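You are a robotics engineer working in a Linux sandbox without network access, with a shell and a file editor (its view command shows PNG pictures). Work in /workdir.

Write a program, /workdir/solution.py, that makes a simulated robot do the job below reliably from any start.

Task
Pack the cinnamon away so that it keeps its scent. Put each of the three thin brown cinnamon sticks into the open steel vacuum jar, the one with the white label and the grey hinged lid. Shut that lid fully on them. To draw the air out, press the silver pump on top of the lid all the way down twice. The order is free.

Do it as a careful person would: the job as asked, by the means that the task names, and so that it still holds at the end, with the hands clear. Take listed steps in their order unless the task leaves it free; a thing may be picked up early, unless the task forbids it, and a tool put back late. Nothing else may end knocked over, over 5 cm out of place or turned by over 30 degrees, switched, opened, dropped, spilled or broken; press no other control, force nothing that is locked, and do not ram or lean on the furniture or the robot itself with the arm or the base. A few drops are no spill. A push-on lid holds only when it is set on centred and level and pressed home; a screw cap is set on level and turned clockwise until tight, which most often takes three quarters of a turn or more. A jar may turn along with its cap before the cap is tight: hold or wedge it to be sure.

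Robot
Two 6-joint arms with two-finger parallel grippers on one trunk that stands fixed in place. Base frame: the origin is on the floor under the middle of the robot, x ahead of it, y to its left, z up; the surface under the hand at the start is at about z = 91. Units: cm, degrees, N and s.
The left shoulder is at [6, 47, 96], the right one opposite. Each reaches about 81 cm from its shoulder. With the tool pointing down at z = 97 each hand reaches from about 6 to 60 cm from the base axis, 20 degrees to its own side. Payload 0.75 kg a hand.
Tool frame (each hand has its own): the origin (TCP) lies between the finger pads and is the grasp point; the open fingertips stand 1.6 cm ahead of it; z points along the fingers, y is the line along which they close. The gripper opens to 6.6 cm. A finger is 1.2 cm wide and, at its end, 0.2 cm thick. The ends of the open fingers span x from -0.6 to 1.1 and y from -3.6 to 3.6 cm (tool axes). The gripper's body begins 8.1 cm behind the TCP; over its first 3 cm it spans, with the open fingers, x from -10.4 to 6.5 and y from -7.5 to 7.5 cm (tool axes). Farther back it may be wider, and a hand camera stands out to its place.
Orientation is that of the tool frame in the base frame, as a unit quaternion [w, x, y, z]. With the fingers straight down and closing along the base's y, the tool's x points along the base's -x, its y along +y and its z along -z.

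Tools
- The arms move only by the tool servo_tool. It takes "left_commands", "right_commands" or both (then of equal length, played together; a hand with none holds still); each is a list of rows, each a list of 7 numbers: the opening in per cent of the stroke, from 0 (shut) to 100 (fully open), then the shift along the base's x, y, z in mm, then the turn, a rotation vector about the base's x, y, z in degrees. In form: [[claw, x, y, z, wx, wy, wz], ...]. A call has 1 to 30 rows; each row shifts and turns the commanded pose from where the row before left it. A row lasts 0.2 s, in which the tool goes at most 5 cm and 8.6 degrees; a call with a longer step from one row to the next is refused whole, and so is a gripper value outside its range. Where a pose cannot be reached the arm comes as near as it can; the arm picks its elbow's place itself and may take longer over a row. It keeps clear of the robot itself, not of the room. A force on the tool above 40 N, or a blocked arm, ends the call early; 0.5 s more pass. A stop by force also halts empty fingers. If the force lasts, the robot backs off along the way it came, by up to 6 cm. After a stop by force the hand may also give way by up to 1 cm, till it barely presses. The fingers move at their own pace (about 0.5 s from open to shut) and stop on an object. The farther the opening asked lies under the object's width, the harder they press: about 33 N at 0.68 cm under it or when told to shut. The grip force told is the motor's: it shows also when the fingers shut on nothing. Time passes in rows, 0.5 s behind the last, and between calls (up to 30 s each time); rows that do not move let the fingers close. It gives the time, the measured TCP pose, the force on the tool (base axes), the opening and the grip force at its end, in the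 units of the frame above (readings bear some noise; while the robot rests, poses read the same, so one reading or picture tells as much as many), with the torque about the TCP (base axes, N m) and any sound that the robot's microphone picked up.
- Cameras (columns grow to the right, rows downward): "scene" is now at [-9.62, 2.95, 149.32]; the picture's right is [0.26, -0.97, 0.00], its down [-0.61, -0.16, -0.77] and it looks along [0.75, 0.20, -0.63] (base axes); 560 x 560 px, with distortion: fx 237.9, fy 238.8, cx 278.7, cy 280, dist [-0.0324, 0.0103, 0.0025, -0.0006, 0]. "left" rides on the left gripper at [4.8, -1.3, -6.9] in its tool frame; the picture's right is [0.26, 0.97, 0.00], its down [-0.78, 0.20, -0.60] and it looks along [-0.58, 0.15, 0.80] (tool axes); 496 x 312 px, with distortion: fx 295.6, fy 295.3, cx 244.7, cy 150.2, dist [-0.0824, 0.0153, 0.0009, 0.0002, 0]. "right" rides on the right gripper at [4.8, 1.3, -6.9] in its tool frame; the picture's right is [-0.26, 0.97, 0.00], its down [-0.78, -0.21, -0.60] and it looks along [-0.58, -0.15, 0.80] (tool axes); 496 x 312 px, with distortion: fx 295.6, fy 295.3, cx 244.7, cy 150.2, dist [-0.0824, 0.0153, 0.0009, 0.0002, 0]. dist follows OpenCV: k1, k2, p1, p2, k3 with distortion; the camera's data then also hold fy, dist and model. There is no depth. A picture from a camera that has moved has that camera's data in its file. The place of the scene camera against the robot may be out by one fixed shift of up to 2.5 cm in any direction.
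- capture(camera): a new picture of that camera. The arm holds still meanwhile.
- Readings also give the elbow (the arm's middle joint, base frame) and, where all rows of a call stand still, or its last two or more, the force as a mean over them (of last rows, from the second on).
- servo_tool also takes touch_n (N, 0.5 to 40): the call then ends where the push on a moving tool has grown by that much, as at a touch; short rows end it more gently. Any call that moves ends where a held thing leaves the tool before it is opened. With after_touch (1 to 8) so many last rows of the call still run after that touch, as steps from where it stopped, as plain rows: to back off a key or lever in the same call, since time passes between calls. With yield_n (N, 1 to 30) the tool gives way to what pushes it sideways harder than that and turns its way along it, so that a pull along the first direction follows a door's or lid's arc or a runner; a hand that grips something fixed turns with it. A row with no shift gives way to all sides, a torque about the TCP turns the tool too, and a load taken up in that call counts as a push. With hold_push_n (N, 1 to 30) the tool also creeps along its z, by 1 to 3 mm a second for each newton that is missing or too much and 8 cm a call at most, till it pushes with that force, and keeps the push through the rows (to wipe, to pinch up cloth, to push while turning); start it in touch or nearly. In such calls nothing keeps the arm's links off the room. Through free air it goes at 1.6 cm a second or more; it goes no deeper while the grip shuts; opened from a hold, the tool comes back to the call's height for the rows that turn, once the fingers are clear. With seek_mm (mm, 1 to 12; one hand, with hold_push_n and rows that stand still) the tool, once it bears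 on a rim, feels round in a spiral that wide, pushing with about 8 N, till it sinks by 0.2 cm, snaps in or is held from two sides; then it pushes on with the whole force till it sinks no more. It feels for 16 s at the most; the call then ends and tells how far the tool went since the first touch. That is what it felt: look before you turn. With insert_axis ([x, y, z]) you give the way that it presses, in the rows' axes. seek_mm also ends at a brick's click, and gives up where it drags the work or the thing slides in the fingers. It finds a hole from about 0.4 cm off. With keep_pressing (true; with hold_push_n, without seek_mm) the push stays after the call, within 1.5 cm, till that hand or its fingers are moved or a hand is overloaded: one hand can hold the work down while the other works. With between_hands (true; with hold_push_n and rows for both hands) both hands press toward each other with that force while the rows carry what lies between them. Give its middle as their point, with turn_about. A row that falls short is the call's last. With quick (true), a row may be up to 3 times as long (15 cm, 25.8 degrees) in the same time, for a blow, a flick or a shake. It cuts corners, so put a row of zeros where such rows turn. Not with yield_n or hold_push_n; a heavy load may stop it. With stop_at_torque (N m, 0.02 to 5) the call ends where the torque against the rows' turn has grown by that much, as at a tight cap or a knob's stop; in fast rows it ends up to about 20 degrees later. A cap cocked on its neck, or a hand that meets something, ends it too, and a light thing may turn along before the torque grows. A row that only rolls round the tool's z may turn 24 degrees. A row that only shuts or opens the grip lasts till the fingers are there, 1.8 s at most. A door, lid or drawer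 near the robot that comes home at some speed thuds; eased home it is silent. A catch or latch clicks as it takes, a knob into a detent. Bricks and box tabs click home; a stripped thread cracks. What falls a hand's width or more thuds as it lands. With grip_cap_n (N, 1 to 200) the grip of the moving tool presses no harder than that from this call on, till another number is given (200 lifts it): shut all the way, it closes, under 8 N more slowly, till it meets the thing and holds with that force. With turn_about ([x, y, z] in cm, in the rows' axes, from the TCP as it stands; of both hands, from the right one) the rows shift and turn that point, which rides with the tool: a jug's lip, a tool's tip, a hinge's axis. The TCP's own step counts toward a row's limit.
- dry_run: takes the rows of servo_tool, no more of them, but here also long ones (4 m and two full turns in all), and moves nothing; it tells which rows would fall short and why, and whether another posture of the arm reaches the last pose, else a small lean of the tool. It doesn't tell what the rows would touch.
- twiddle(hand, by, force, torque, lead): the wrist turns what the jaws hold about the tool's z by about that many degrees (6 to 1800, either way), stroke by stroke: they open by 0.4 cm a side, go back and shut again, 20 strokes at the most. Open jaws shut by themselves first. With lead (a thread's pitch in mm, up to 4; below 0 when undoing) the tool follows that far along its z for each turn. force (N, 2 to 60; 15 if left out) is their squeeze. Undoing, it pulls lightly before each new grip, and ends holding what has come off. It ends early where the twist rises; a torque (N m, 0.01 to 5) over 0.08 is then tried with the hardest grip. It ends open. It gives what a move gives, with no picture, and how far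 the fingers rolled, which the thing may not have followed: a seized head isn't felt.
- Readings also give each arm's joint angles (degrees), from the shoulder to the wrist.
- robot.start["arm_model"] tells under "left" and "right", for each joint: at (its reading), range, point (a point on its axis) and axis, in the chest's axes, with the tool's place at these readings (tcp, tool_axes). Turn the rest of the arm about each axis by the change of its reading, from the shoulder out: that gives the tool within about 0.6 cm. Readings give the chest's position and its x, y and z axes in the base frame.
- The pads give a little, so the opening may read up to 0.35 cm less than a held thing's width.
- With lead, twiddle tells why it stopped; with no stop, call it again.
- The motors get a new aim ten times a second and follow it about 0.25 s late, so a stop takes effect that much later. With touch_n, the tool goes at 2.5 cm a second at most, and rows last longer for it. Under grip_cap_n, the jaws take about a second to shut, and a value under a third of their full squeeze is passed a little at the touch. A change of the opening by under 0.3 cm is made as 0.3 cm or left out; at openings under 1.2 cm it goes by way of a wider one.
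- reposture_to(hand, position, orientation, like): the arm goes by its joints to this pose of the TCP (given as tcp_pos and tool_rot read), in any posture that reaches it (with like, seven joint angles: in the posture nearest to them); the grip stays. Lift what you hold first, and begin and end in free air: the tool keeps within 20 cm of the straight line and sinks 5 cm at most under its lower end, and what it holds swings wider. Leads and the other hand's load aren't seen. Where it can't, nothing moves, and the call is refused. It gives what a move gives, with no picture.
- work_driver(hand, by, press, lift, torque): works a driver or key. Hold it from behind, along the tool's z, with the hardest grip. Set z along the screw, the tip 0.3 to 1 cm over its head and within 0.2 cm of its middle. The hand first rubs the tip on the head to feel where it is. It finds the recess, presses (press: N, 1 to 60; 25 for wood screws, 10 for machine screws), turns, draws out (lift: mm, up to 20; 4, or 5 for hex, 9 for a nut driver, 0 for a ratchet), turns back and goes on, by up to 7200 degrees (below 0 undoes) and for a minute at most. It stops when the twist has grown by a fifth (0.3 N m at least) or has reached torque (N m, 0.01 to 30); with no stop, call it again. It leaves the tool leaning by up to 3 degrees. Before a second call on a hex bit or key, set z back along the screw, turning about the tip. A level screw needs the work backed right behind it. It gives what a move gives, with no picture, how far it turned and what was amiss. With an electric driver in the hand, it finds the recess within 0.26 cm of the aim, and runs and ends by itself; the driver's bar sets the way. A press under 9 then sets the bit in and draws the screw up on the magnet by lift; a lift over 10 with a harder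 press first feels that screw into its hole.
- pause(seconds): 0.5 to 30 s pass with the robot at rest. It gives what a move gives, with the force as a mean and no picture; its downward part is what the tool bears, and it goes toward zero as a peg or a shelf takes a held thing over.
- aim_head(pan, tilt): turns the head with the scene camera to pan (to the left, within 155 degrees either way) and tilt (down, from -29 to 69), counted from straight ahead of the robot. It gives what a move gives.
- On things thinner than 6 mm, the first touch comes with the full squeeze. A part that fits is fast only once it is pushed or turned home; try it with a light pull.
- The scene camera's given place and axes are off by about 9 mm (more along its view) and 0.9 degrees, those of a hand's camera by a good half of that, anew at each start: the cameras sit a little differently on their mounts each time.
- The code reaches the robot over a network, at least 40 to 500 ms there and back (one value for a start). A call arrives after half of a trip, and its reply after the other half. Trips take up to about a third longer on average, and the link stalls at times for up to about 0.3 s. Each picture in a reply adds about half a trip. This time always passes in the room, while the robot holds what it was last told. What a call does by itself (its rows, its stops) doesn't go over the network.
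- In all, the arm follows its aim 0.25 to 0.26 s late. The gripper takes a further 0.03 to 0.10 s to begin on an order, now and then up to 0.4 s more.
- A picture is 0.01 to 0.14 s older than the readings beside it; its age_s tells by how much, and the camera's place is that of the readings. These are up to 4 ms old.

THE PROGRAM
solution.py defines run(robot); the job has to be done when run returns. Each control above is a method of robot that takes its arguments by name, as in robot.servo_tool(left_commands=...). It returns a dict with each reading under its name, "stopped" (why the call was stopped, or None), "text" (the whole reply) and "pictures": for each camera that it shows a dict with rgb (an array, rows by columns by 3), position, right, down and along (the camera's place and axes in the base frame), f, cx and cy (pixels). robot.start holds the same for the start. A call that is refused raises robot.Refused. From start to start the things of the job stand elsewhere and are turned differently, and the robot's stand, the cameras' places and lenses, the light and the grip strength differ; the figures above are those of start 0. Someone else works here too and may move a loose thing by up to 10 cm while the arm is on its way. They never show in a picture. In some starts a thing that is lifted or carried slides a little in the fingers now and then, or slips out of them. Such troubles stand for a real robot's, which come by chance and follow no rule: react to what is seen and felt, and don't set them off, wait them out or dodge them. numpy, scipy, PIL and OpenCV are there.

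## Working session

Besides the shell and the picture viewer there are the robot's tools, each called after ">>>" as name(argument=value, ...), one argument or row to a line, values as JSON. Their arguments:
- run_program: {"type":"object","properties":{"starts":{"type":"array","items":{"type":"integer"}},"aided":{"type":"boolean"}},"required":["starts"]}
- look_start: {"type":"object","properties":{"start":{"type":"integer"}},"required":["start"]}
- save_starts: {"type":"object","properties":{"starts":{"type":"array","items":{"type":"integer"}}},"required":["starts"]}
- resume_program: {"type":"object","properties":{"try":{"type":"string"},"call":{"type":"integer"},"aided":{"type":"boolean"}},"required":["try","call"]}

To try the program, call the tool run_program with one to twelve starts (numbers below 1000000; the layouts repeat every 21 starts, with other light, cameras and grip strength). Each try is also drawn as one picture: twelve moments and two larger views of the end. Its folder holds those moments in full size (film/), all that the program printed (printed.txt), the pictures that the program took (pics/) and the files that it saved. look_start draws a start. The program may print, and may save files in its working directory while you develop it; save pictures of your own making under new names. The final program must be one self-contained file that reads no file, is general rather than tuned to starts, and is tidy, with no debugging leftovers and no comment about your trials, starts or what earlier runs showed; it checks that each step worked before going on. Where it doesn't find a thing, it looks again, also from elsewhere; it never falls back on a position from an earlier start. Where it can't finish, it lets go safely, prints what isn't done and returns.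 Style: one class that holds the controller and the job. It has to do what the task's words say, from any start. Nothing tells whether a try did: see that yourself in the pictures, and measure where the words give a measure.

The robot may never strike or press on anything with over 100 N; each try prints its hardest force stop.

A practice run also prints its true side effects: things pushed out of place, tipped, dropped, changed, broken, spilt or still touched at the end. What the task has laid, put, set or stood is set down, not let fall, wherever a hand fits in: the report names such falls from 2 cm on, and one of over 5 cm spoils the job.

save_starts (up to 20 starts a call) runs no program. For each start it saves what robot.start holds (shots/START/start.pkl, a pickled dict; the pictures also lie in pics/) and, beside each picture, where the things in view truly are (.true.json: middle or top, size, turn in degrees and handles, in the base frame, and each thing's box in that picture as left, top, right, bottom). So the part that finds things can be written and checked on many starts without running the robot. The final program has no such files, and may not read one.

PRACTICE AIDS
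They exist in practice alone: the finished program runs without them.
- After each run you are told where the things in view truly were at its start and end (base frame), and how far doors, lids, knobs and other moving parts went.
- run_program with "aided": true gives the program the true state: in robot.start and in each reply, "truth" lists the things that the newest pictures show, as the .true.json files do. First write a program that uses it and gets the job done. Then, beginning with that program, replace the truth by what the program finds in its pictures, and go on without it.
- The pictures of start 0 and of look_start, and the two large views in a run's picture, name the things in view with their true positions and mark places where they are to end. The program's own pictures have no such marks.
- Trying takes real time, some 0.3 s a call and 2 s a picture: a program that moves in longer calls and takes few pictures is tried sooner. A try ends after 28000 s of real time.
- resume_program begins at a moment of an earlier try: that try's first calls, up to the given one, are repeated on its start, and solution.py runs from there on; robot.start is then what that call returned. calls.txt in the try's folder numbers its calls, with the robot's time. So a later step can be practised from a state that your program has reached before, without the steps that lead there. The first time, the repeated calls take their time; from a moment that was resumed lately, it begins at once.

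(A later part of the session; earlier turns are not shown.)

```bash
cd /workdir/dev; wc -l p*.py; cat build.sh; cat p1_head.py p2_motion.py
```

```text
  303 p1_head.py
  106 p2_motion.py
  347 p3_vision.py
  237 p4_plan.py
  272 p5_job.py
 1265 total
#!/bin/bash
# build.sh -> dev/cur.py ; build.sh final -> solution.py ; build.sh dev -> solution.py with log + watchdog
cd /workdir/dev
cat p1_head.py p2_motion.py p3_vision.py p4_plan.py p5_job.py > cur.py
[ "$1" = final ] && cp cur.py ../solution.py
[ "$1" = dev ] && cat cur.py devlog.py > ../solution.py
python3 -m py_compile cur.py; wc -l cur.py
"""Pack three cinnamon sticks into the vacuum jar, shut its lid and work its pump twice.

Units are cm and degrees, in the base frame. The jar's known shape is fitted to every picture
that shows it. That locates the jar and also calibrates the scene camera and the joint offsets
of both arms, so that all moves can be planned in true coordinates against a model of the
hand, the jar and the things that stand about.
"""
from types import SimpleNamespace

import cv2
import numpy as np
from scipy import ndimage
from scipy.sparse.csgraph import dijkstra
from scipy.spatial.transform import Rotation

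X, Y, Z = np.eye(3)
COUNTER = 91.0

# Arms. SIDE is the sense in which the waist and the two roll joints count.
HANDS = ("left", "right")
OTHER = {"left": "right", "right": "left"}
SIDE = {"left": -1, "right": 1}
JOINTS = [0, 1, 3, 4, 5, 6]
UPPER_ARM, FOREARM, HAND_LENGTH, UPPER_ARM_BEND = 30.594, 30.0, 19.97, 11.31
JOINT_LEVER = np.array([0.8, 0.8, 0.6, 0.3, 0.35, 0.15])  # cm that the hand moves for a degree
JOINT_FRICTION = np.array([0.15, 0.9, 0.55, 0.3, 0.3, 0.3])
JOINT_SAG = np.array([0.0, 0.2, 0.45, 0.0, 0.0, 0.0])
FINGERTIP = np.array([0.3, 0.0, 1.6])
STROKE, GRASP_OPENING, RELEASE_OPENING = 6.6, 3.0, 1.9

# Jar. On the lid, lengths run from the hinge across it, sideways, and out of its top.
JAR_RADIUS, JAR_INSIDE, JAR_HEIGHT = 5.6, 5.3, 13.0
HINGE_OUT, HINGE_HEIGHT = 6.1, 13.1
LID_OPEN, LID_SHUT = 110.0, 3.0
LID_RADIUS, LID_TOP = 5.7, 1.8
PUMP_RADIUS, PUMP_UNDERSIDE, PUMP_TOP, PUMP_TRAVEL = 1.95, 4.25, 4.9, 2.0
RELEASE_BUTTON = np.array([7.55, -4.05, 2.0])

STICKS, STICK_LENGTH, STICK_WIDTH, STICK_HEIGHT = 3, 7.0, 1.1, 0.9
PUMP_STROKES = 2

# The map of other things: the x and y of its cells, and its layers from bottom to top over the
# counter. Appliances stand behind the working depth, and their handles may reach out to it.
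MAP_STEP = 0.5
MAP_X, MAP_Y = np.arange(20, 66, MAP_STEP), np.arange(-60, 60, MAP_STEP)
LOW_THINGS, APPLIANCES, HANDLES = (-9.0, 3.5), (-9.0, 17.0), (7.2, 9.8)
WORKING_DEPTH = 19.0

INFEASIBLE = 100.0  # the cost from which on a plan can't be used

# The estimated state: the scene camera's shift and turn, the joint offsets, the jar's x, y, yaw.
SCENE, JAR = slice(0, 6), slice(18, 21)
OFFSETS = {"left": slice(6, 12), "right": slice(12, 18)}
STATE_SPREAD = [1.6] * 3 + [0.9] * 3 + [2.3, 0.6, 0.6, 3.3, 2.3, 3.3] * 2 + [3.0, 3.0, 8.0]


class Trouble(Exception):
    """A step hasn't worked out."""


def length(v):
    return np.linalg.norm(v, axis=-1)


def unit(v):
    v = np.asarray(v, float)
    return v / (length(v)[..., None] + 1e-12)


def grid(*axes):
    """All combinations of the given values, one to a row."""
    return np.stack(np.meshgrid(*axes, indexing="ij"), -1).reshape(-1, len(axes)).astype(float)


def heading(angle):
    """The level unit vector at this azimuth."""
    angle = np.radians(angle)
    return np.stack([np.cos(angle), np.sin(angle), np.zeros_like(angle)], -1)


def turn(axis, angle=1.0):
    """Rotation matrices for the rotation vectors axis * angle."""
    vectors = np.asarray(axis) * np.asarray(angle, float)[..., None]
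    matrices = Rotation.from_rotvec(vectors.reshape(-1, 3), degrees=True).as_matrix()
    return matrices.reshape(*vectors.shape, 3)


def turn_vector(matrices):
    return Rotation.from_matrix(matrices).as_rotvec(degrees=True)


def transposed(matrices):
    return np.swapaxes(matrices, -1, -2)


def tool_frame(azimuth, tilt, roll):
    """The fingers point tilt away from straight down, toward azimuth."""
    return turn(Z, azimuth) @ turn(Y, 180.0 - np.asarray(tilt)) @ turn(Z, roll)


def box_distance(a, a_low, a_high, b, b_low, b_high):
    """Signed distance from a rectangle; with a as a radius, from a disc or a tube."""
    da, db = np.maximum(a_low - a, a - a_high), np.maximum(b_low - b, b - b_high)
    return np.hypot(np.maximum(da, 0), np.maximum(db, 0)) + np.minimum(np.maximum(da, db), 0)


def circle(centre, a, b, radius, count):
    """Points and tangents of a circle in the plane of a and b."""
    t = np.arange(count)[:, None] * 2 * np.pi / count
    return centre + radius * (a * np.cos(t) + b * np.sin(t)), b * np.cos(t) - a * np.sin(t)


def segment(start, end, count):
    """Points and tangents of a straight edge, short of its corners."""
    return (start + (end - start) * np.linspace(0.07, 0.93, count)[:, None],
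            np.tile(unit(end - start), (count, 1)))


def joined(curves):
    return tuple(np.vstack(part) for part in zip(*curves))


def densified(corners, step):
    """A path through these joint angles, in steps of at most about so many cm."""
    legs = [np.linspace(a, b, int(length((b - a) * JOINT_LEVER) / step) + 2)[1:]
            for a, b in zip(corners, corners[1:])]
    return np.vstack([corners[0]] + legs)


def shortfall(value, wanted, least):
    """A cost: none from the wanted value on, 1 at the least one, and steep below that."""
    part = np.maximum(wanted - value, 0) / (wanted - least)
    return part ** 2 + np.where(part > 1, INFEASIBLE * part, 0)


def sample(image, pixels):
    """Values of an image at pixels of shape (rows, count, 2); zero outside of it."""
    pixels = pixels.astype(np.float32)
    return np.concatenate([cv2.remap(image, pixels[i:i + 30000], None, cv2.INTER_LINEAR)
                           for i in range(0, len(pixels), 30000)])


class CinnamonPacker:
    """Controls the robot and does the job."""

    def __init__(self, robot):
        self.robot = robot
        self.reading = robot.start
        self.random = np.random.default_rng(0)
        self.state = np.zeros(len(STATE_SPREAD))
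        self.state[JAR] = 40.0, 0.0, 0.0
        self.covariance = np.diag(np.square(STATE_SPREAD))
        self.lid_angle = LID_OPEN
        self.clutter = {}
        self.counter_edge = None
        self.sticks = []
        self.attempts = []
        self.packed = 0
        self.lost_over_jar = 0
        self.strokes = 0
        self.arms = {hand: self.make_arm(hand) for hand in HANDS}

    def make_arm(self, hand):
        """What is kept of an arm. Its joint angles are those of the readings."""
        model, q = self.robot.start["arm_model"][hand], self.read_joints(hand)
        return SimpleNamespace(
            shoulder=np.add(model["point"][1], self.robot.start["chest position"]),
            limits=np.array(model["range"])[JOINTS], home=q, rest=q, aim=q,
            sense=np.zeros(6), bias=np.zeros(6), upset=False, opening=STROKE, held=None, grasp=None,
            mount=np.zeros(3), mounted=False, looks=0, sightings=0)

    # ------------------------------------------------------------------ kinematics and shapes

    def read_joints(self, hand):
        return np.array(self.reading[hand + "_joint angles"])[JOINTS]

    def joints(self, hand):
        """The true joint angles: the readings with the calibrated offsets."""
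        return self.read_joints(hand) + self.state[OFFSETS[hand]]

    def pose(self, hand):
        return self.forward(hand, self.joints(hand))[:2]

    def fingertip(self, hand):
        tcp, tool = self.pose(hand)
        return tcp + tool @ FINGERTIP

    def grip_width(self, hand):
        return self.reading[hand + "_grip_width"]

    def forward(self, hand, q):
        """TCP, tool axes and elbow for joint angles of any leading shape."""
        side = SIDE[hand]
        waist = turn(Z, side * q[..., 0])
        upper = waist @ turn(Y, q[..., 1] + UPPER_ARM_BEND)
        elbow = self.arms[hand].shoulder + UPPER_ARM * upper[..., 2]
        fore = waist @ turn(Y, q[..., 1] + q[..., 2])
        tool = fore @ turn(Z, side * q[..., 3]) @ turn(Y, q[..., 4]) @ turn(Z, side * q[..., 5])
        return elbow + FOREARM * fore[..., 2] + HAND_LENGTH * tool[..., 2], tool, elbow

    def inverse(self, hand, tcp, tool):
        """Joint angles for tool poses, and how awkward each is: 0 easy, from 1 on unusable."""
        side = SIDE[hand]
        wrist = tcp - HAND_LENGTH * tool[..., 2] - self.arms[hand].shoulder
        reach = length(wrist)
        azimuth = np.degrees(np.arctan2(wrist[..., 1], wrist[..., 0]))
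        polar = np.degrees(np.arccos(wrist[..., 2] / reach))

        def corner(near, far):
            cosine = (near ** 2 + reach ** 2 - far ** 2) / (2 * near * reach)
            return np.degrees(np.arccos(np.clip(cosine, -1, 1)))

        upper = polar - corner(UPPER_ARM, FOREARM) - UPPER_ARM_BEND
        fore = polar + corner(FOREARM, UPPER_ARM)
        rest = transposed(turn(Z, azimuth) @ turn(Y, fore)) @ tool
        q = np.stack([side * azimuth, upper, fore - upper,
                      side * np.degrees(np.arctan2(rest[..., 1, 2], rest[..., 0, 2])),
                      np.degrees(np.arccos(np.clip(rest[..., 2, 2], -1, 1))),
                      side * np.degrees(np.arctan2(rest[..., 2, 1], -rest[..., 2, 0]))], -1)
        read, (low, high) = q - self.state[OFFSETS[hand]], self.arms[hand].limits.T
        room = np.minimum(read - low, high - read).min(-1)
        awkward = np.maximum.reduce([(reach - 53.0) / 4.8, (24.0 - reach) / 4.0,
                                     (14.0 - room) / 9.0, (32.0 - q[..., 4]) / 16.0,
                                     (np.abs(q[..., 3]) - 70.0) / 40.0])
        return q, np.maximum(awkward, 0)

    @staticmethod
    def finger_points(width):
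        """Points round the fingers' cross-sections in the tool frame, from the tips backward."""
        z = np.array([1.6, 0.6, -0.4, -1.4, -2.4, -3.4, -4.4, -5.4, -6.8])
        depth = [-1.6, 2.3, 5.3, 6.8]
        xs = [np.interp(-z, depth, x) for x in ([-0.2, -1.5, -2.6, -1.8], [0.85, 1.9, 3.0, 2.3])]
        ys = [np.interp(-z, depth, y) + width / 2 for y in ([0, 0.3, 0.4, 0.4], [0.25, 1.7, 2.5, 2.5])]
        xs.append(sum(xs) / 2)
        corners = [np.stack([x, sign * y, z], -1) for sign in (-1, 1) for x in xs for y in ys]
        return np.stack(corners, 1).reshape(-1, 3)

    def arm_spheres(self, hand, tcp, tool, elbow):
        """Centres and radii of spheres that cover the gripper's body and the forearm."""
        side = SIDE[hand]
        body = np.array([(x, y, -9.4, 1.45) for x in (-1.7, 1.4) for y in np.linspace(-6.2, 6.2, 8)]
                        + [(5.0, 1.3 * side, -7.5, 1.7), (3.4, 0.6 * side, -9.6, 1.5),
                           (-7.9, 0, -10.8, 3.0), (-4.2, 0, -11.6, 1.8)]
                        + [(0, 0, z, 3.6) for z in (-13.0, -16.5, -20.0)])
        centres = tcp[..., None, :] + body[:, :3] @ transposed(tool)
        wrist = centres[..., -1:, :]
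        forearm = wrist + (elbow[..., None, :] - wrist) * np.linspace(0.125, 1, 8)[:, None]
        return np.concatenate([centres, forearm], -2), np.r_[body[:, 3], [3.2] * 8]

    def arm_shape(self, hand, q, opening, held=None):
        """Points and radii that cover the fingers, then the rest of the arm and a held stick."""
        tcp, tool, elbow = self.forward(hand, q)
        centres, radii = self.arm_spheres(hand, tcp, tool, elbow)
        fingers = self.finger_points(opening)
        stick = np.empty((0, 3)) if held is None else np.linspace(*held, 7)
        placed = [tcp[..., None, :] + part @ transposed(tool) for part in (fingers, stick)]
        return (np.concatenate([placed[0], centres, placed[1]], -2),
                np.r_[np.zeros(len(fingers)), radii, np.full(len(stick), STICK_WIDTH / 2)])

    @property
    def jar_foot(self):
        return np.r_[self.state[JAR][:2], COUNTER]

    @property
    def jar_mouth(self):
        return self.jar_foot + JAR_HEIGHT * Z

    def lid_frame(self, angle=None, yaw=None):
        """The hinge, and as rows the lid's axes: across it, sideways, out of its top."""
        out = heading(self.state[JAR][2] if yaw is None else yaw)
        angle = np.radians(self.lid_angle if angle is None else angle)[..., None]
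        across, up = Z * np.sin(angle) - out * np.cos(angle), Z * np.cos(angle) + out * np.sin(angle)
        axes = np.stack([across, np.cross(across, up), up], -2)
        return self.jar_foot + HINGE_OUT * out + HINGE_HEIGHT * Z, axes

    def jar_distances(self, points, lid=None):
        """Signed distances of points from the jar's wall, the lid, the pump, the release button."""
        hinge, axes = lid or self.lid_frame()
        rel = points - self.jar_foot
        wall = box_distance(np.hypot(rel[..., 0], rel[..., 1]), JAR_INSIDE - 0.1, JAR_RADIUS,
                            rel[..., 2], 0, JAR_HEIGHT)
        on_lid = (points - hinge) @ transposed(axes)
        across, side, up = np.moveaxis(on_lid, -1, 0)
        radius = np.hypot(across - HINGE_OUT, side)
        disc = box_distance(radius, -9, LID_RADIUS, up, 0, LID_TOP)
        tab = box_distance(np.hypot(across - 11.6, side), -9, 1.7, up, 0.4, 1.2)
        cap = box_distance(radius, -9, PUMP_RADIUS, up, PUMP_UNDERSIDE, PUMP_TOP)
        stem = box_distance(radius, -9, 1.1, up, 1.0, PUMP_UNDERSIDE + 0.2)
        button = length(on_lid - RELEASE_BUTTON) - 0.9
        return wall, np.minimum(disc, tab), np.minimum(cap, stem), button

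    def clutter_distance(self, points, layer):
        """Signed distances of points from the other things in a layer of the map."""
        rows, columns = (np.clip(((points[..., i] - axis[0]) / MAP_STEP).round().astype(int),
                                 0, len(axis) - 1) for i, axis in enumerate((MAP_X, MAP_Y)))
        return box_distance(self.clutter[layer][rows, columns], -99, 0, points[..., 2] - COUNTER, *layer)

    def clearance(self, hand, q, opening, held=None):
        """How far the arm stays from everything at these joint angles."""
        points, radii = self.arm_shape(hand, q, opening, held)
        distances = [*self.jar_distances(points), points[..., 2] - COUNTER,
                     *(self.clutter_distance(points, layer) for layer in self.clutter)]
        return (np.minimum.reduce(distances) - radii).min(-1)

    # ------------------------------------------------------------------ moving

    def joint_lead(self, hand, q, sense):
        """How far the aim must lead joints that move in this sense, against friction and sag."""
        tcp, tool, _ = self.forward(hand, q)
        stretch = length((tcp - HAND_LENGTH / 2 * tool[..., 2] - self.arms[hand].shoulder)[..., :2])
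        load = (stretch[..., None] - 28) * [0, 1, 0, 0, 0, 0]
        return 0.8 * sense * (JOINT_FRICTION + 0.02 * load) - JOINT_SAG - 0.04 * load

    def servo(self, hand, steps):
        """Send rows of shifts and turns with the arm's opening; raise Trouble if they end early."""
        arm = self.arms[hand]
        rows = [[100 * arm.opening / STROKE, *map(float, step)] for step in steps]
        for first in range(0, len(rows), 30):
            self.reading = self.robot.servo_tool(**{hand + "_commands": rows[first:first + 30]})
            reason = self.reading["stopped"] or next((key for key in self.reading if "out of reach" in key), None)
            if reason:
                arm.rest = arm.aim = self.read_joints(hand)
                arm.bias, arm.upset = np.zeros(6), True
                raise Trouble(reason)

    def grip(self, hand, opening):
        if opening != self.arms[hand].opening:
            self.arms[hand].opening = opening
            self.servo(hand, np.zeros((1, 6)))

    def follow(self, hand, waypoints, pace=3.0, touching=False):
        """Move through true joint angles at so many cm a row.

        After a free move, what the arm is off by is learnt as a bias. If that is much, it has met
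        something, unless a stop has just upset its aim. After a move that may have touched
        something, the next one goes on from where the arm was meant to be.
        """
        arm = self.arms[hand]
        path = densified(np.vstack([arm.rest, waypoints - self.state[OFFSETS[hand]]]), 0.4)
        senses = [arm.sense]
        for step in np.diff(path, axis=0):
            senses.append(np.clip(senses[-1] + step / 0.08, -1, 1))
        aims = path + self.joint_lead(hand, path, np.array(senses)) + arm.bias
        aims = densified(np.vstack([arm.aim, aims]), 0.5)
        steps = self.tool_steps(hand, aims)
        way = np.r_[0, np.cumsum(np.maximum(length(steps[:, :3]) / 10, length(steps[:, 3:]) / 2.5) + 1e-6)]
        marks = np.linspace(0, way[-1], int(way[-1] / pace) + 2)
        aims = np.stack([np.interp(marks, way, column) for column in aims.T], -1)
        arm.sense = senses[-1]
        self.servo(hand, self.tool_steps(hand, aims))
        arm.aim, arm.rest = aims[-1], path[-1]
        if touching:
            return
        reached = self.read_joints(hand)
        if not arm.upset and length(self.forward(hand, reached)[0] - self.forward(hand, arm.rest)[0]) > 1.3:
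            arm.upset = True
            raise Trouble("the arm was held up")
        arm.rest, arm.upset = reached, False
        arm.bias = arm.aim - reached - self.joint_lead(hand, reached, arm.sense)

    def tool_steps(self, hand, q):
        """The shifts in mm and the turns between successive joint angles."""
        tcp, tool, _ = self.forward(hand, q)
        return np.c_[10 * np.diff(tcp, axis=0), turn_vector(tool[1:] @ transposed(tool[:-1]))]

    def glide(self, hand, tcp, tool, pace=1.0, touching=False):
        """Move the tool along a straight line."""
        start, start_tool, _ = self.forward(hand, self.arms[hand].rest + self.state[OFFSETS[hand]])
        parts = np.linspace(0, 1, int(length(tcp - start)) + 2)[1:]
        tools = turn(turn_vector(tool @ start_tool.T), parts) @ start_tool
        self.follow(hand, self.inverse(hand, start + parts[:, None] * (tcp - start), tools)[0], pace, touching)

    def settle(self, hand, tcp, tool, tolerance=0.3):
        """Work off what the soft joints leave of the way to a nearby pose."""
        for _ in range(3):
            if length(self.fingertip(hand) - tcp - tool @ FINGERTIP) < tolerance:
                break
            self.follow(hand, self.inverse(hand, tcp, tool)[0], 1.5)

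    def press(self, hand, tcp, tool, pace, step, count):
        """Aim at a pose and then lower, step by step; tell whether the hand has come to a stand."""
        self.glide(hand, tcp, tool, pace, touching=True)
        for index in range(1, count + 1):
            before = self.reading[hand + "_tcp_pos"][2]
            self.glide(hand, tcp - index * step * Z, tool, pace, touching=True)
            if before - self.reading[hand + "_tcp_pos"][2] < 0.35 * step:
                return True
        return False

    def travel(self, hand, goal, margin=2.5, pace=3.0):
        """Go round everything to these joint angles, with a stick over the counter if possible."""
        for share, inset in ((1.0, 4), (0.6, 1), (0.3, -6)):
            front = self.counter_edge + (-6 if self.arms[hand].held is None else inset)
            waypoints = self.find_way(hand, self.joints(hand), goal, share * margin, front)
            if waypoints is not None:
                return self.follow(hand, waypoints, pace)
        raise Trouble("there is no free way for the arm")

    def withdraw(self, hand):
        """Bring an arm out of the way: with a stick low over the counter, else home and open."""
        arm = self.arms[hand]
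        goal = arm.home + self.state[OFFSETS[hand]]
        if arm.held is not None:
            tcp, tool, _ = self.forward(hand, goal)
            goal = self.inverse(hand, np.array([self.counter_edge + 7, tcp[1], COUNTER + 11]), tool)[0]
        if length((self.joints(hand) - goal) * JOINT_LEVER) > 5:
            self.travel(hand, goal)
        if arm.held is None:
            self.grip(hand, STROKE)
```

```bash
cd /workdir/dev; cat p4_plan.py
```

```text
    # ------------------------------------------------------------------ planning

    def find_way(self, hand, start, goal, margin, front):
        """Waypoints, all at an x beyond front, of a short way that keeps the margin, or None.

        The margin narrows toward an end that lacks it.
        """
        arm = self.arms[hand]
        ends = np.array([start, goal])
        room = self.clearance(hand, ends, arm.opening, arm.held)

        def free(q):
            away = length((q[:, None] - ends) * JOINT_LEVER)
            needed = np.minimum((room + 0.2 * away).min(1) - 0.25, margin)
            return self.clearance(hand, q, arm.opening, arm.held) >= needed

        def usable(q):
            tcp, tool, _ = self.forward(hand, q)
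            return q[(self.inverse(hand, tcp, tool)[1] < 1) & (tcp[:, 0] > front) & free(q)]

        between = start + self.random.uniform(0, 1, (300, 1)) * (goal - start)
        nodes = [ends, usable(between + self.random.normal(size=(300, 6)) * [14, 18, 14, 15, 18, 10])[:50]]
        for end in ends:
            tcp, tool, _ = self.forward(hand, end)
            steps = self.random.normal(size=(150, 3)) * 5 + 3 * Z
            near = usable(self.inverse(hand, tcp + steps, tool)[0])
            direct = free(np.linspace(end, near, 7).reshape(-1, 6)).reshape(7, -1).all(0)
            nodes.append(np.vstack([near[direct], near[~direct]])[:20])
        nodes = np.vstack(nodes)
        costs = length((nodes[:, None] - nodes) * JOINT_LEVER) + 3.0
        for _ in range(500):
            previous = dijkstra(costs, indices=1, return_predecessors=True)[1]
            if previous[0] < 0:
                break
            way = [0]
            while way[-1] != 1:
                way.append(previous[way[-1]])
            blocked = [(a, b) for a, b in zip(way, way[1:]) if not free(densified(nodes[[a, b]], 1.2)).all()]
            if not blocked:
                return nodes[way[1:]]
            for a, b in blocked:
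                costs[a, b] = costs[b, a] = 0
        return None

    def optimise(self, hand, poses, cost, bounds, start=None):
        """The best plan out of a family, by a random search that narrows.

        poses gives for each choice a row of TCPs and of tool axes. cost is added to that of
        their awkwardness; it takes the choices, the TCPs, the tool axes and the joint angles.
        """
        def total(choices):
            tcp, tool = poses(choices)
            q, awkward = self.inverse(hand, tcp, tool)
            costs = 3 * shortfall(-awkward.max(1), 0, -1)
            hopeful = np.argsort(costs)[:700]
            costs[hopeful] += cost(choices[hopeful], tcp[hopeful], tool[hopeful], q[hopeful])
            return hopeful[np.argsort(costs[hopeful])], costs

        low, high = np.array(bounds, float).T
        choices = self.random.uniform(low, high, (2500, len(low))) if start is None else start[None]
        for scale in (0.12, 0.08, 0.05, 0.03, 0.02, 0.01)[0 if start is None else 3:]:
            best = choices[total(choices)[0][:16]]
            noise = self.random.normal(size=(256 // len(best), *best.shape)) * scale * (high - low)
            choices = np.vstack([best, np.clip(best + noise, low, high).reshape(-1, len(low))])
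        order, costs = total(choices)
        tcp, tool = (part[0] for part in poses(choices[order[:1]]))
        return SimpleNamespace(hand=hand, choice=choices[order[0]], cost=costs[order[0]],
                               tcp=tcp, tool=tool, q=self.inverse(hand, tcp, tool)[0])

    @staticmethod
    def best_plan(plans, purpose):
        plan = min(plans, key=lambda plan: plan.cost)
        if plan.cost >= INFEASIBLE:
            raise Trouble(f"no arm has the reach and the room to {purpose}")
        return plan

    def azimuths(self, hand, target, span):
        """The directions that lie within span of that from the shoulder to the target."""
        x, y, _ = target - self.arms[hand].shoulder
        return np.degrees(np.arctan2(y, x)) + np.array([-span, span])

    def plan_look(self, hand, target, margin, rolls=(-170, 170), steep=False):
        """A pose from which the hand's camera sees the target; if steep, from above and past the jar."""
        lens, sight = np.array([4.8, 1.3 * SIDE[hand], -6.9]), unit([-0.45, -0.12 * SIDE[hand], 0.88])

        def poses(choices):
            azimuth, tilt, roll, distance = choices.T[..., None]
            tool = tool_frame(azimuth, tilt, roll)
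            return target - distance[..., None] * (tool @ sight) - tool @ lens, tool

        def cost(choices, tcp, tool, q):
            _, tilt, _, distance = choices.T
            line = tool @ sight
            slope = np.degrees(np.arcsin(-line[:, 0, 2]))
            costs = (shortfall(self.clearance(hand, q[:, 0], STROKE), margin + 1.5, margin)
                     + ((distance - 26) / 6) ** 2 + (tilt / 45) ** 2)
            if not steep:
                return costs + ((slope - 50) / 15) ** 2
            passing = np.minimum.reduce(self.jar_distances(target - np.arange(1, 28)[:, None] * line))
            return costs + ((slope - 75) / 15) ** 2 + 3 * shortfall(passing.min(1), 3.0, 0.0)

        return self.optimise(hand, poses, cost, [self.azimuths(hand, target, 60), (0, 70), rolls, (18, 42)])

    @staticmethod
    def grasp_poses(place, direction, pitch, lean, twist, along):
        """Poses from hovering over a stick down to where the fingers shut on it."""
        tool = turn(Z, direction + twist) @ turn(X, lean) @ turn(Y, 180 + pitch)
        centre = np.insert(place, 2, COUNTER + STICK_HEIGHT / 2, axis=-1)
        tcp = centre + along[..., None] * heading(direction) - tool @ (FINGERTIP - 0.3 * Z)
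        return tcp - np.array([[4.0], [2.0], [0.0]]) * tool[..., 2], tool.repeat(3, 1)

    def grasp_crowding(self, hand, q, caution=0.0):
        """The cost of how near grasp poses come to other things."""
        points, radii = self.arm_shape(hand, q, GRASP_OPENING)
        jar, handles, appliances, low, counter = ((distance - radii).min((1, 2)) for distance in (
            np.minimum.reduce(self.jar_distances(points)),
            *(self.clutter_distance(points, layer) for layer in (HANDLES, APPLIANCES, LOW_THINGS)),
            np.where(radii > 0, points[..., 2] - COUNTER, 99)))
        return (5 * shortfall(jar, 2.2 + caution, 0.5) + 5 * shortfall(handles, 2.5 + caution, 0.5)
                + 2 * shortfall(appliances, 2.0 + caution, -1.5) + shortfall(low, 1.0 + caution, -2.5)
                + 3 * shortfall(counter, 2.5, 1.0))

    def plan_grasp(self, hand, stick, start=None):
        """The grasp of a stick that is most nearly upright and leaves room; more room at each try."""
        def poses(choices):
            *grasp, flip = choices.T[..., None]
            return self.grasp_poses(stick[:2], stick[2] + 180 * np.round(flip), *grasp)

        def cost(choices, tcp, tool, q):
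            return (np.square(choices[:, :4] / [35, 14, 12, 1.3]).sum(1)
                    + self.grasp_crowding(hand, q, 0.8 * self.attempts_at(stick)))

        bounds = [(-55, 55), (-35, 35), (-25, 25), (-2.2, 2.2), (0, 1)]
        plan = self.optimise(hand, poses, cost, bounds, start)
        ends = np.r_[stick[:2], COUNTER + STICK_HEIGHT / 2] + np.outer([-0.5, 0.5], STICK_LENGTH * heading(stick[2]))
        plan.held = (ends - plan.tcp[-1]) @ plan.tool[-1] * [1, 0, 1]
        plan.stick = stick
        return plan

    def plan_placing(self, hand, held, start=None):
        """Poses that take a held stick from over the jar's mouth as deep into it as the hand fits."""
        def poses(choices):
            azimuth, tilt, roll, _, _, depth, slant = choices.T[..., None]
            tool = tool_frame(azimuth, tilt, roll)
            tcp = self.jar_mouth + choices[:, None, 3:6] * [1, 1, -1] - tool @ held.mean(0)
            out = Z - slant[..., None] * (tool[..., 2] + Z)
            rise = depth + np.abs(tool[..., 2, :] @ (held[1] - held[0])) / 2 + 3.0
            way = np.linspace(1, 0, 5) * rise / out[..., 2]
            return tcp + way[..., None] * out, tool.repeat(5, 1)

        def cost(choices, tcp, tool, q):
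            ends = tcp[:, -1:] + held @ transposed(tool[:, -1]) - self.jar_mouth
            inside = JAR_INSIDE - STICK_WIDTH / 2 - length(ends[..., :2]).max(1)
            room = self.clearance(hand, q, RELEASE_OPENING, held)
            return (4 * shortfall(room.min(1), 1.5, 0.5) + 2 * shortfall(inside, 1.5, 0.5)
                    + shortfall(room[:, 0], 2.5, 0.5) + 0.35 * (ends[..., 2].min(1) + JAR_HEIGHT)
                    + shortfall(choices[:, 5], 1.5, -2.0))

        bounds = [self.azimuths(hand, self.jar_foot, 75), (0, 70), (-175, 175),
                  (-2.5, 2.5), (-2.5, 2.5), (-1.5, 8), (0, 1)]
        return self.optimise(hand, poses, cost, bounds, start)

    def plan_laying(self, hand):
        """Poses that lay the held stick on a free spot, if possible within the other hand's reach."""
        grasp, other = self.arms[hand].grasp, OTHER[hand]
        rest = [stick[:2] for stick in self.sticks if length((stick - grasp.stick)[:2]) > 2]

        def poses(choices):
            pitch, _, _, along, _ = grasp.choice
            direction, lean = choices.T[2:4, :, None]
            return self.grasp_poses(choices[:, None, :2], direction, pitch, lean, 0.0, along)

        def cost(choices, tcp, tool, q):
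            direction, lean, *regrasp, flip = choices.T[2:, :, None]
            q_other, awkward = self.inverse(other, *self.grasp_poses(
                choices[:, None, :2], direction + 180 * np.round(flip), *regrasp, 0.0, np.zeros(1)))
            taking = 3 * shortfall(-awkward.max(1), 0, -1) + self.grasp_crowding(other, q_other)
            spots = np.insert(choices[:, :2], 2, COUNTER, axis=1)
            room = np.minimum.reduce([self.clutter_distance(spots, LOW_THINGS), self.jar_distances(spots)[0],
                                      *(length(choices[:, :2] - place) for place in rest)])
            return (self.grasp_crowding(hand, q) + 3 * shortfall(room, 6.0, 4.0) + 8 * np.log1p(taking)
                    + np.square(choices[:, 3:6] / [20, 35, 14]).sum(1))

        return self.optimise(hand, poses, cost, [self.counter_edge + np.array([4, 17]), (-35, 35), (-180, 180),
                                                 (-35, 35), (-55, 55), (-30, 30), (0, 1)])

    def plan_shutting(self, hand):
        """Poses in which the shut fingers push the lid over, near its free edge, till it is down."""
        angles = np.linspace(self.lid_angle + 14, 0, 9)
        hinge, axes = self.lid_frame(angles)
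        lids = self.lid_frame(np.minimum(angles, self.lid_angle))
        fingers = self.finger_points(0)
        parts = np.linspace(0, 1, len(angles))

        def poses(choices):
            azimuth, tilt, end_azimuth, end_tilt, roll, bearing = choices.T[..., None]
            tool = tool_frame(azimuth + parts * (end_azimuth - azimuth), tilt + parts * (end_tilt - tilt), roll)
            spot = (HINGE_OUT, 0, LID_TOP) + (LID_RADIUS - 1.2) * heading(bearing)
            on_lid = spot[..., None, :] + (fingers - FINGERTIP) @ transposed(axes @ tool)
            over = np.hypot(on_lid[..., 0] - HINGE_OUT, on_lid[..., 1]) < LID_RADIUS + 0.3
            spot = spot + ((LID_TOP - on_lid[..., 2]) * over).max(-1)[..., None] * Z
            return hinge + (spot[..., None, :] @ axes)[..., 0, :] - tool @ FINGERTIP, tool

        def cost(choices, tcp, tool, q):
            points, radii = self.arm_shape(hand, q, 0)
            wall, lid, pump, button = (distance - radii for distance in self.jar_distances(points, lids))
            body = np.minimum(wall, lid)[..., len(fingers):]
            tall = self.clutter_distance(points, APPLIANCES) - radii
            facing = (tool[..., 2] * axes[:, 2]).sum(-1)
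            return (3 * shortfall(np.minimum(pump, button).min((1, 2)), 1.6, 0.4)
                    + 2 * shortfall(body.min((1, 2)), 2.5, 0.8) + 2 * shortfall(tall.min((1, 2)), 1.5, -2.0)
                    + 2 * shortfall(lid[:, 0].min(1), 1.6, 0.6) + 3 * shortfall(-facing.max(1), 0.1, -0.75)
                    + 2 * shortfall(-facing[:, -1], 0.85, 0.4) + (choices[:, 5] / 40) ** 2
                    + np.square((choices[:, 2:4] - choices[:, :2]) / 50).sum(1))

        azimuths = self.azimuths(hand, self.jar_foot, 85)
        plan = self.optimise(hand, poses, cost, [azimuths, (0, 85), azimuths, (0, 65), (-175, 175), (-75, 75)])
        plan.angles = angles
        return plan

    def plan_pumping(self, hand, start=None):
        """Poses of the shut fingers over the pump, on its cap, and with the cap all the way down."""
        top = self.jar_foot + (HINGE_HEIGHT + PUMP_TOP) * Z
        tips = self.finger_points(0)[:12]

        def poses(choices):
            tool = tool_frame(*choices.T[..., None])
            tcp = top - tool @ FINGERTIP - ((tips - FINGERTIP) @ transposed(tool))[..., 2:].min(-2) * Z
            return tcp + np.outer([1.8, 0, -PUMP_TRAVEL, -PUMP_TRAVEL - 2], Z), tool.repeat(4, 1)

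        def cost(choices, tcp, tool, q):
            points, radii = self.arm_shape(hand, q[:, 2], 0)
            button = (self.jar_distances(points)[3] - radii).min(1)
            return (choices[:, 1] / 25) ** 2 + (choices[:, 2] / 300) ** 2 + 2 * shortfall(button, 2.8, 1.0)

        return self.optimise(hand, poses, cost, [self.azimuths(hand, top, 50), (0, 62), (-150, 150)], start)
```

```bash
cd /workdir/dev; cat p5_job.py
```

```text
    # ------------------------------------------------------------------ keeping track

    def holds_stick(self, hand):
        return 0.3 < self.grip_width(hand) < STICK_WIDTH + 0.3

    def stand_clear(self):
        """Note a stick that has left the fingers, and bring both arms out of the way."""
        for hand, arm in self.arms.items():
            if arm.held is not None and not self.holds_stick(hand):
                arm.held = None
                self.lost_over_jar += length((self.fingertip(hand) - self.jar_foot)[:2]) < JAR_RADIUS + 6
            self.withdraw(hand)

    def survey(self):
        """With both arms out of the way, see how things stand; give the scene picture."""
        self.stand_clear()
        for pan in (None, 0, 25, -25):
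            if pan is not None:
                self.reading = self.robot.aim_head(pan=pan, tilt=45)
                self.covariance[SCENE, SCENE] += np.diag(np.square(STATE_SPREAD[SCENE])) / 4
            view = self.look("scene")
            if self.clutter:
                self.measure_lid(view)
            if self.clutter and self.follow_jar(view) or self.search_jar(view):
                self.measure_lid(view)
                self.map_clutter(view)
                return view
        raise Trouble("the jar is nowhere to be seen")

    def check_jar(self, hand=None):
        """Raise Trouble if the jar has left its place; tell whether the hand's camera saw it."""
        before = self.state[JAR].copy()
        view = self.look("scene")
        if not self.follow_jar(view) and len(self.jar_contour(view)[0]) > 90:
            self.search_jar(view)
            raise Trouble("the jar is no longer in its place")
        if length((self.state[JAR] - before) * [1, 1, 0.2]) > 1.5:
            raise Trouble("the jar has moved")
        return hand is not None and self.follow_jar(self.look(hand))

    def search_sticks(self):
        """Look with the hands' cameras behind the jar and along the counter."""
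        behind = unit((self.jar_foot - self.robot.start["pictures"]["scene"]["position"]) * [1, 1, 0])
        places = [self.jar_foot + 10 * behind + side * np.cross(Z, behind) for side in (-5, 5)]
        places += [np.array([self.counter_edge + 13, y, COUNTER]) for y in (-35, -18, 0, 18, 35)]
        for place in places:
            plans = [self.plan_look(hand, place, 3.0, steep=True) for hand in HANDS]
            plan = min(plans, key=lambda plan: plan.cost)
            if plan.cost < INFEASIBLE:
                self.withdraw(OTHER[plan.hand])
                self.travel(plan.hand, plan.q[0])
                sticks = self.promising(self.find_sticks(self.look(plan.hand)))
                if sticks:
                    return sticks
        return []

    def attempts_at(self, stick):
        return sum(length((stick - earlier)[:2]) < 1.5 for earlier in self.attempts)

    def promising(self, sticks):
        """The sticks that have been tried least often where they lie; none after three tries."""
        fewest = min([2] + [self.attempts_at(stick) for stick in sticks])
        return [stick for stick in sticks if self.attempts_at(stick) == fewest]

    # ------------------------------------------------------------------ the job
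    # Each step looks how things stand, tells whether it is done and else works on.

    def calibrate(self):
        """Let each hand's camera see the jar from two sides."""
        for hand, arm in self.arms.items():
            for _ in range(5):
                if arm.sightings >= 2:
                    break
                if arm.sightings == 0:
                    self.survey()
                margin = 3.5 if arm.sightings else 7.0
                rolls = ((40, 170), (-170, -40))[arm.looks % 2]
                arm.looks += 1
                plan = self.plan_look(hand, self.jar_foot + 11 * Z, margin, rolls)
                if plan.cost < INFEASIBLE:
                    self.travel(hand, plan.q[0], margin)
                    arm.mounted = arm.mounted or self.calibrate_mount(self.look(hand))
                    arm.sightings += arm.mounted and self.check_jar(hand)
            if arm.sightings < 2:
                raise Trouble(f"the {hand} hand's camera doesn't find the jar")
        return True

    def pack_stick(self):
        """Take a stick to the jar unless all of them are in it."""
        view = self.survey()
        self.sticks = self.find_sticks(view)
        hand = next((hand for hand in HANDS if self.arms[hand].held is not None), None)
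        if hand is None:
            sticks = self.promising(self.sticks)
            if not sticks and self.packed < STICKS:
                sticks = self.search_sticks()
            if not sticks:
                if self.packed + self.lost_over_jar >= STICKS:
                    return True
                raise Trouble("a stick is nowhere to be seen")
            plan = self.choose_grasp(sticks)
            hand = plan.hand
            self.withdraw(OTHER[hand])
            self.pick(plan)
        plan = self.plan_placing(hand, self.arms[hand].held)
        if plan.cost < INFEASIBLE:
            self.place(plan)
        else:
            self.lay_down(hand)
        return False

    def choose_grasp(self, sticks):
        """The easiest grasp, if possible one from which that hand can go on into the jar."""
        plans = sorted((self.plan_grasp(hand, stick) for stick in sticks for hand in HANDS),
                       key=lambda plan: plan.cost)
        direct = (plan for plan in plans if plan.cost < plans[0].cost + 10
                  and self.plan_placing(plan.hand, plan.held).cost < INFEASIBLE)
        plan = next(direct, plans[0])
        self.attempts.append(plan.stick)
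        return self.best_plan([plan], "take a stick")

    def pick(self, plan):
        """Hover over a stick, aim anew from the hand's picture, feel for the counter and grip."""
        hand, arm = plan.hand, self.arms[plan.hand]
        self.grip(hand, GRASP_OPENING)
        for _ in range(3):
            self.travel(hand, plan.q[0])
            self.settle(hand, plan.tcp[0], plan.tool[0], 0.6)
            self.check_jar()
            sticks = self.find_sticks(self.look(hand), 0.45)
            stick = min(sticks, key=lambda seen: length((seen - plan.stick)[:2]), default=None)
            if stick is None or length((stick - plan.stick)[:2]) > 5:
                raise Trouble("the stick is no longer in its place")
            twist = (stick[2] - plan.stick[2] + 90) % 180 - 90
            near = length((stick - plan.stick)[:2]) < 1.8 and abs(twist) < 15
            stick[2] = plan.stick[2] + twist
            plan = self.plan_grasp(hand, stick, plan.choice if near else None)
            plan = self.best_plan([plan], "take a stick")
            if near:
                break
        else:
            raise Trouble("the stick doesn't stay in its place")
        tool = plan.tool[0]
        self.glide(hand, plan.tcp[1], tool)
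        self.settle(hand, plan.tcp[1], tool)
        self.touch_down(hand, plan.tcp[2], tool)
        arm.held, arm.grasp = plan.held, plan
        self.grip(hand, 0)
        if not self.holds_stick(hand):
            arm.held = None
            self.grip(hand, GRASP_OPENING)
        self.glide(hand, plan.tcp[0], tool)
        if not self.holds_stick(hand):
            raise Trouble("the fingers have missed the stick")

    def touch_down(self, hand, tcp, tool):
        """Lower the fingers onto the counter. Level ones ease off; slanting ones keep sinking."""
        if not self.press(hand, tcp - 0.3 * Z, tool, 0.5, 0.25, 6):
            raise Trouble("the fingers don't reach the counter")
        if abs(tool[2, 1]) < 0.15:
            self.glide(hand, np.r_[tcp[:2], self.pose(hand)[0][2]], tool, touching=True)

    def place(self, plan):
        """Hover over the jar, aim anew from the pictures, reach in and let the stick go."""
        hand, arm = plan.hand, self.arms[plan.hand]
        self.travel(hand, plan.q[0], pace=2.5)
        self.settle(hand, plan.tcp[0], plan.tool[0], 0.6)
        self.check_jar(hand)
        plan = self.best_plan([self.plan_placing(hand, arm.held, plan.choice)], "put a stick into the jar")
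        tool = plan.tool[0]
        self.glide(hand, plan.tcp[1], tool)
        self.settle(hand, plan.tcp[1], tool)
        self.glide(hand, plan.tcp[-1], tool, 0.8, touching=True)
        self.check_jar()
        if not self.holds_stick(hand):
            raise Trouble("the stick has slipped out")
        arm.held = None
        self.packed += 1
        self.grip(hand, RELEASE_OPENING)
        self.glide(hand, plan.tcp[0], tool)

    def lay_down(self, hand):
        """Lay the held stick on the counter, where the other hand can take it."""
        plan = self.best_plan([self.plan_laying(hand)], "lay a stick down")
        tool = plan.tool[0]
        self.travel(hand, plan.q[0])
        self.glide(hand, plan.tcp[1], tool)
        self.touch_down(hand, plan.tcp[2], tool)
        self.arms[hand].held = None
        self.grip(hand, GRASP_OPENING)
        self.glide(hand, plan.tcp[0], tool)

    def shut_lid(self):
        """Push the lid down unless it is seen to be shut."""
        self.survey()
        if self.lid_angle < LID_SHUT:
            return True
        plan = self.best_plan([self.plan_shutting(hand) for hand in HANDS], "shut the lid")
        hand = plan.hand
        self.grip(hand, 0)
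        self.travel(hand, plan.q[0])
        self.check_jar()
        self.settle(hand, plan.tcp[0], plan.tool[0], 0.3)
        for index in (2, 4, 6):
            self.follow(hand, plan.q[index - 1:index + 1], 1.2)
            self.lid_angle = plan.angles[index]
        self.follow(hand, plan.q[7], 0.8)
        self.press(hand, plan.tcp[-1] - 0.3 * Z, plan.tool[-1], 0.15, 0.5, 3)
        self.lid_angle = 0.0
        self.loosen_jar(0.5, 3.0)
        self.glide(hand, plan.tcp[-1] - 3.5 * plan.tool[-1][:, 2], plan.tool[-1])
        return False

    def work_pump(self):
        """Press the pump till it stands, and let it rise again, as often as is still due."""
        if not self.shut_lid():
            self.strokes = 0
            return False
        if self.strokes >= PUMP_STROKES:
            return True
        plan = self.best_plan([self.plan_pumping(hand) for hand in HANDS], "press the pump")
        hand = plan.hand
        self.grip(hand, 0)
        self.travel(hand, plan.q[0])
        while self.strokes < PUMP_STROKES:
            self.check_jar()
            plan = self.plan_pumping(hand, plan.choice)
            tool = plan.tool[0]
            self.settle(hand, plan.tcp[0], tool)
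            stood = self.press(hand, plan.tcp[2] - 1.2 * Z, tool, 0.6, 0.8, 4)
            depth = plan.tcp[1][2] - self.pose(hand)[0][2]
            self.glide(hand, plan.tcp[0], tool)
            if not stood or abs(depth - PUMP_TRAVEL) > 0.8:
                raise Trouble("the pump didn't come to a stand at its bottom")
            self.strokes += 1
        return False

    def let_go(self):
        """Lay down what is still held and leave both hands clear."""
        self.stand_clear()
        for hand, arm in self.arms.items():
            if arm.held is not None:
                self.lay_down(hand)
                self.withdraw(hand)
        return True

    def persist(self, step, tries):
        """Repeat a step till it tells that it is done, so many times at most."""
        for _ in range(tries):
            try:
                if step():
                    return True
            except (Trouble, self.robot.Refused) as trouble:
                print("Setback:", trouble)
        return False

    def work(self):
        steps = [("find the jar", self.calibrate, 3),
                 ("put the three sticks into the jar", self.pack_stick, STICKS + 11),
                 ("shut the lid", self.shut_lid, 5),
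                 ("press the pump twice", self.work_pump, 5)]
        for index, (_, step, tries) in enumerate(steps):
            if not self.persist(step, tries):
                print("Not done:", "; ".join(name for name, _, _ in steps[index:]))
                break
        if not self.persist(self.let_go, 3):
            print("Not done: clear the hands")


def run(robot):
    CinnamonPacker(robot).work()
```

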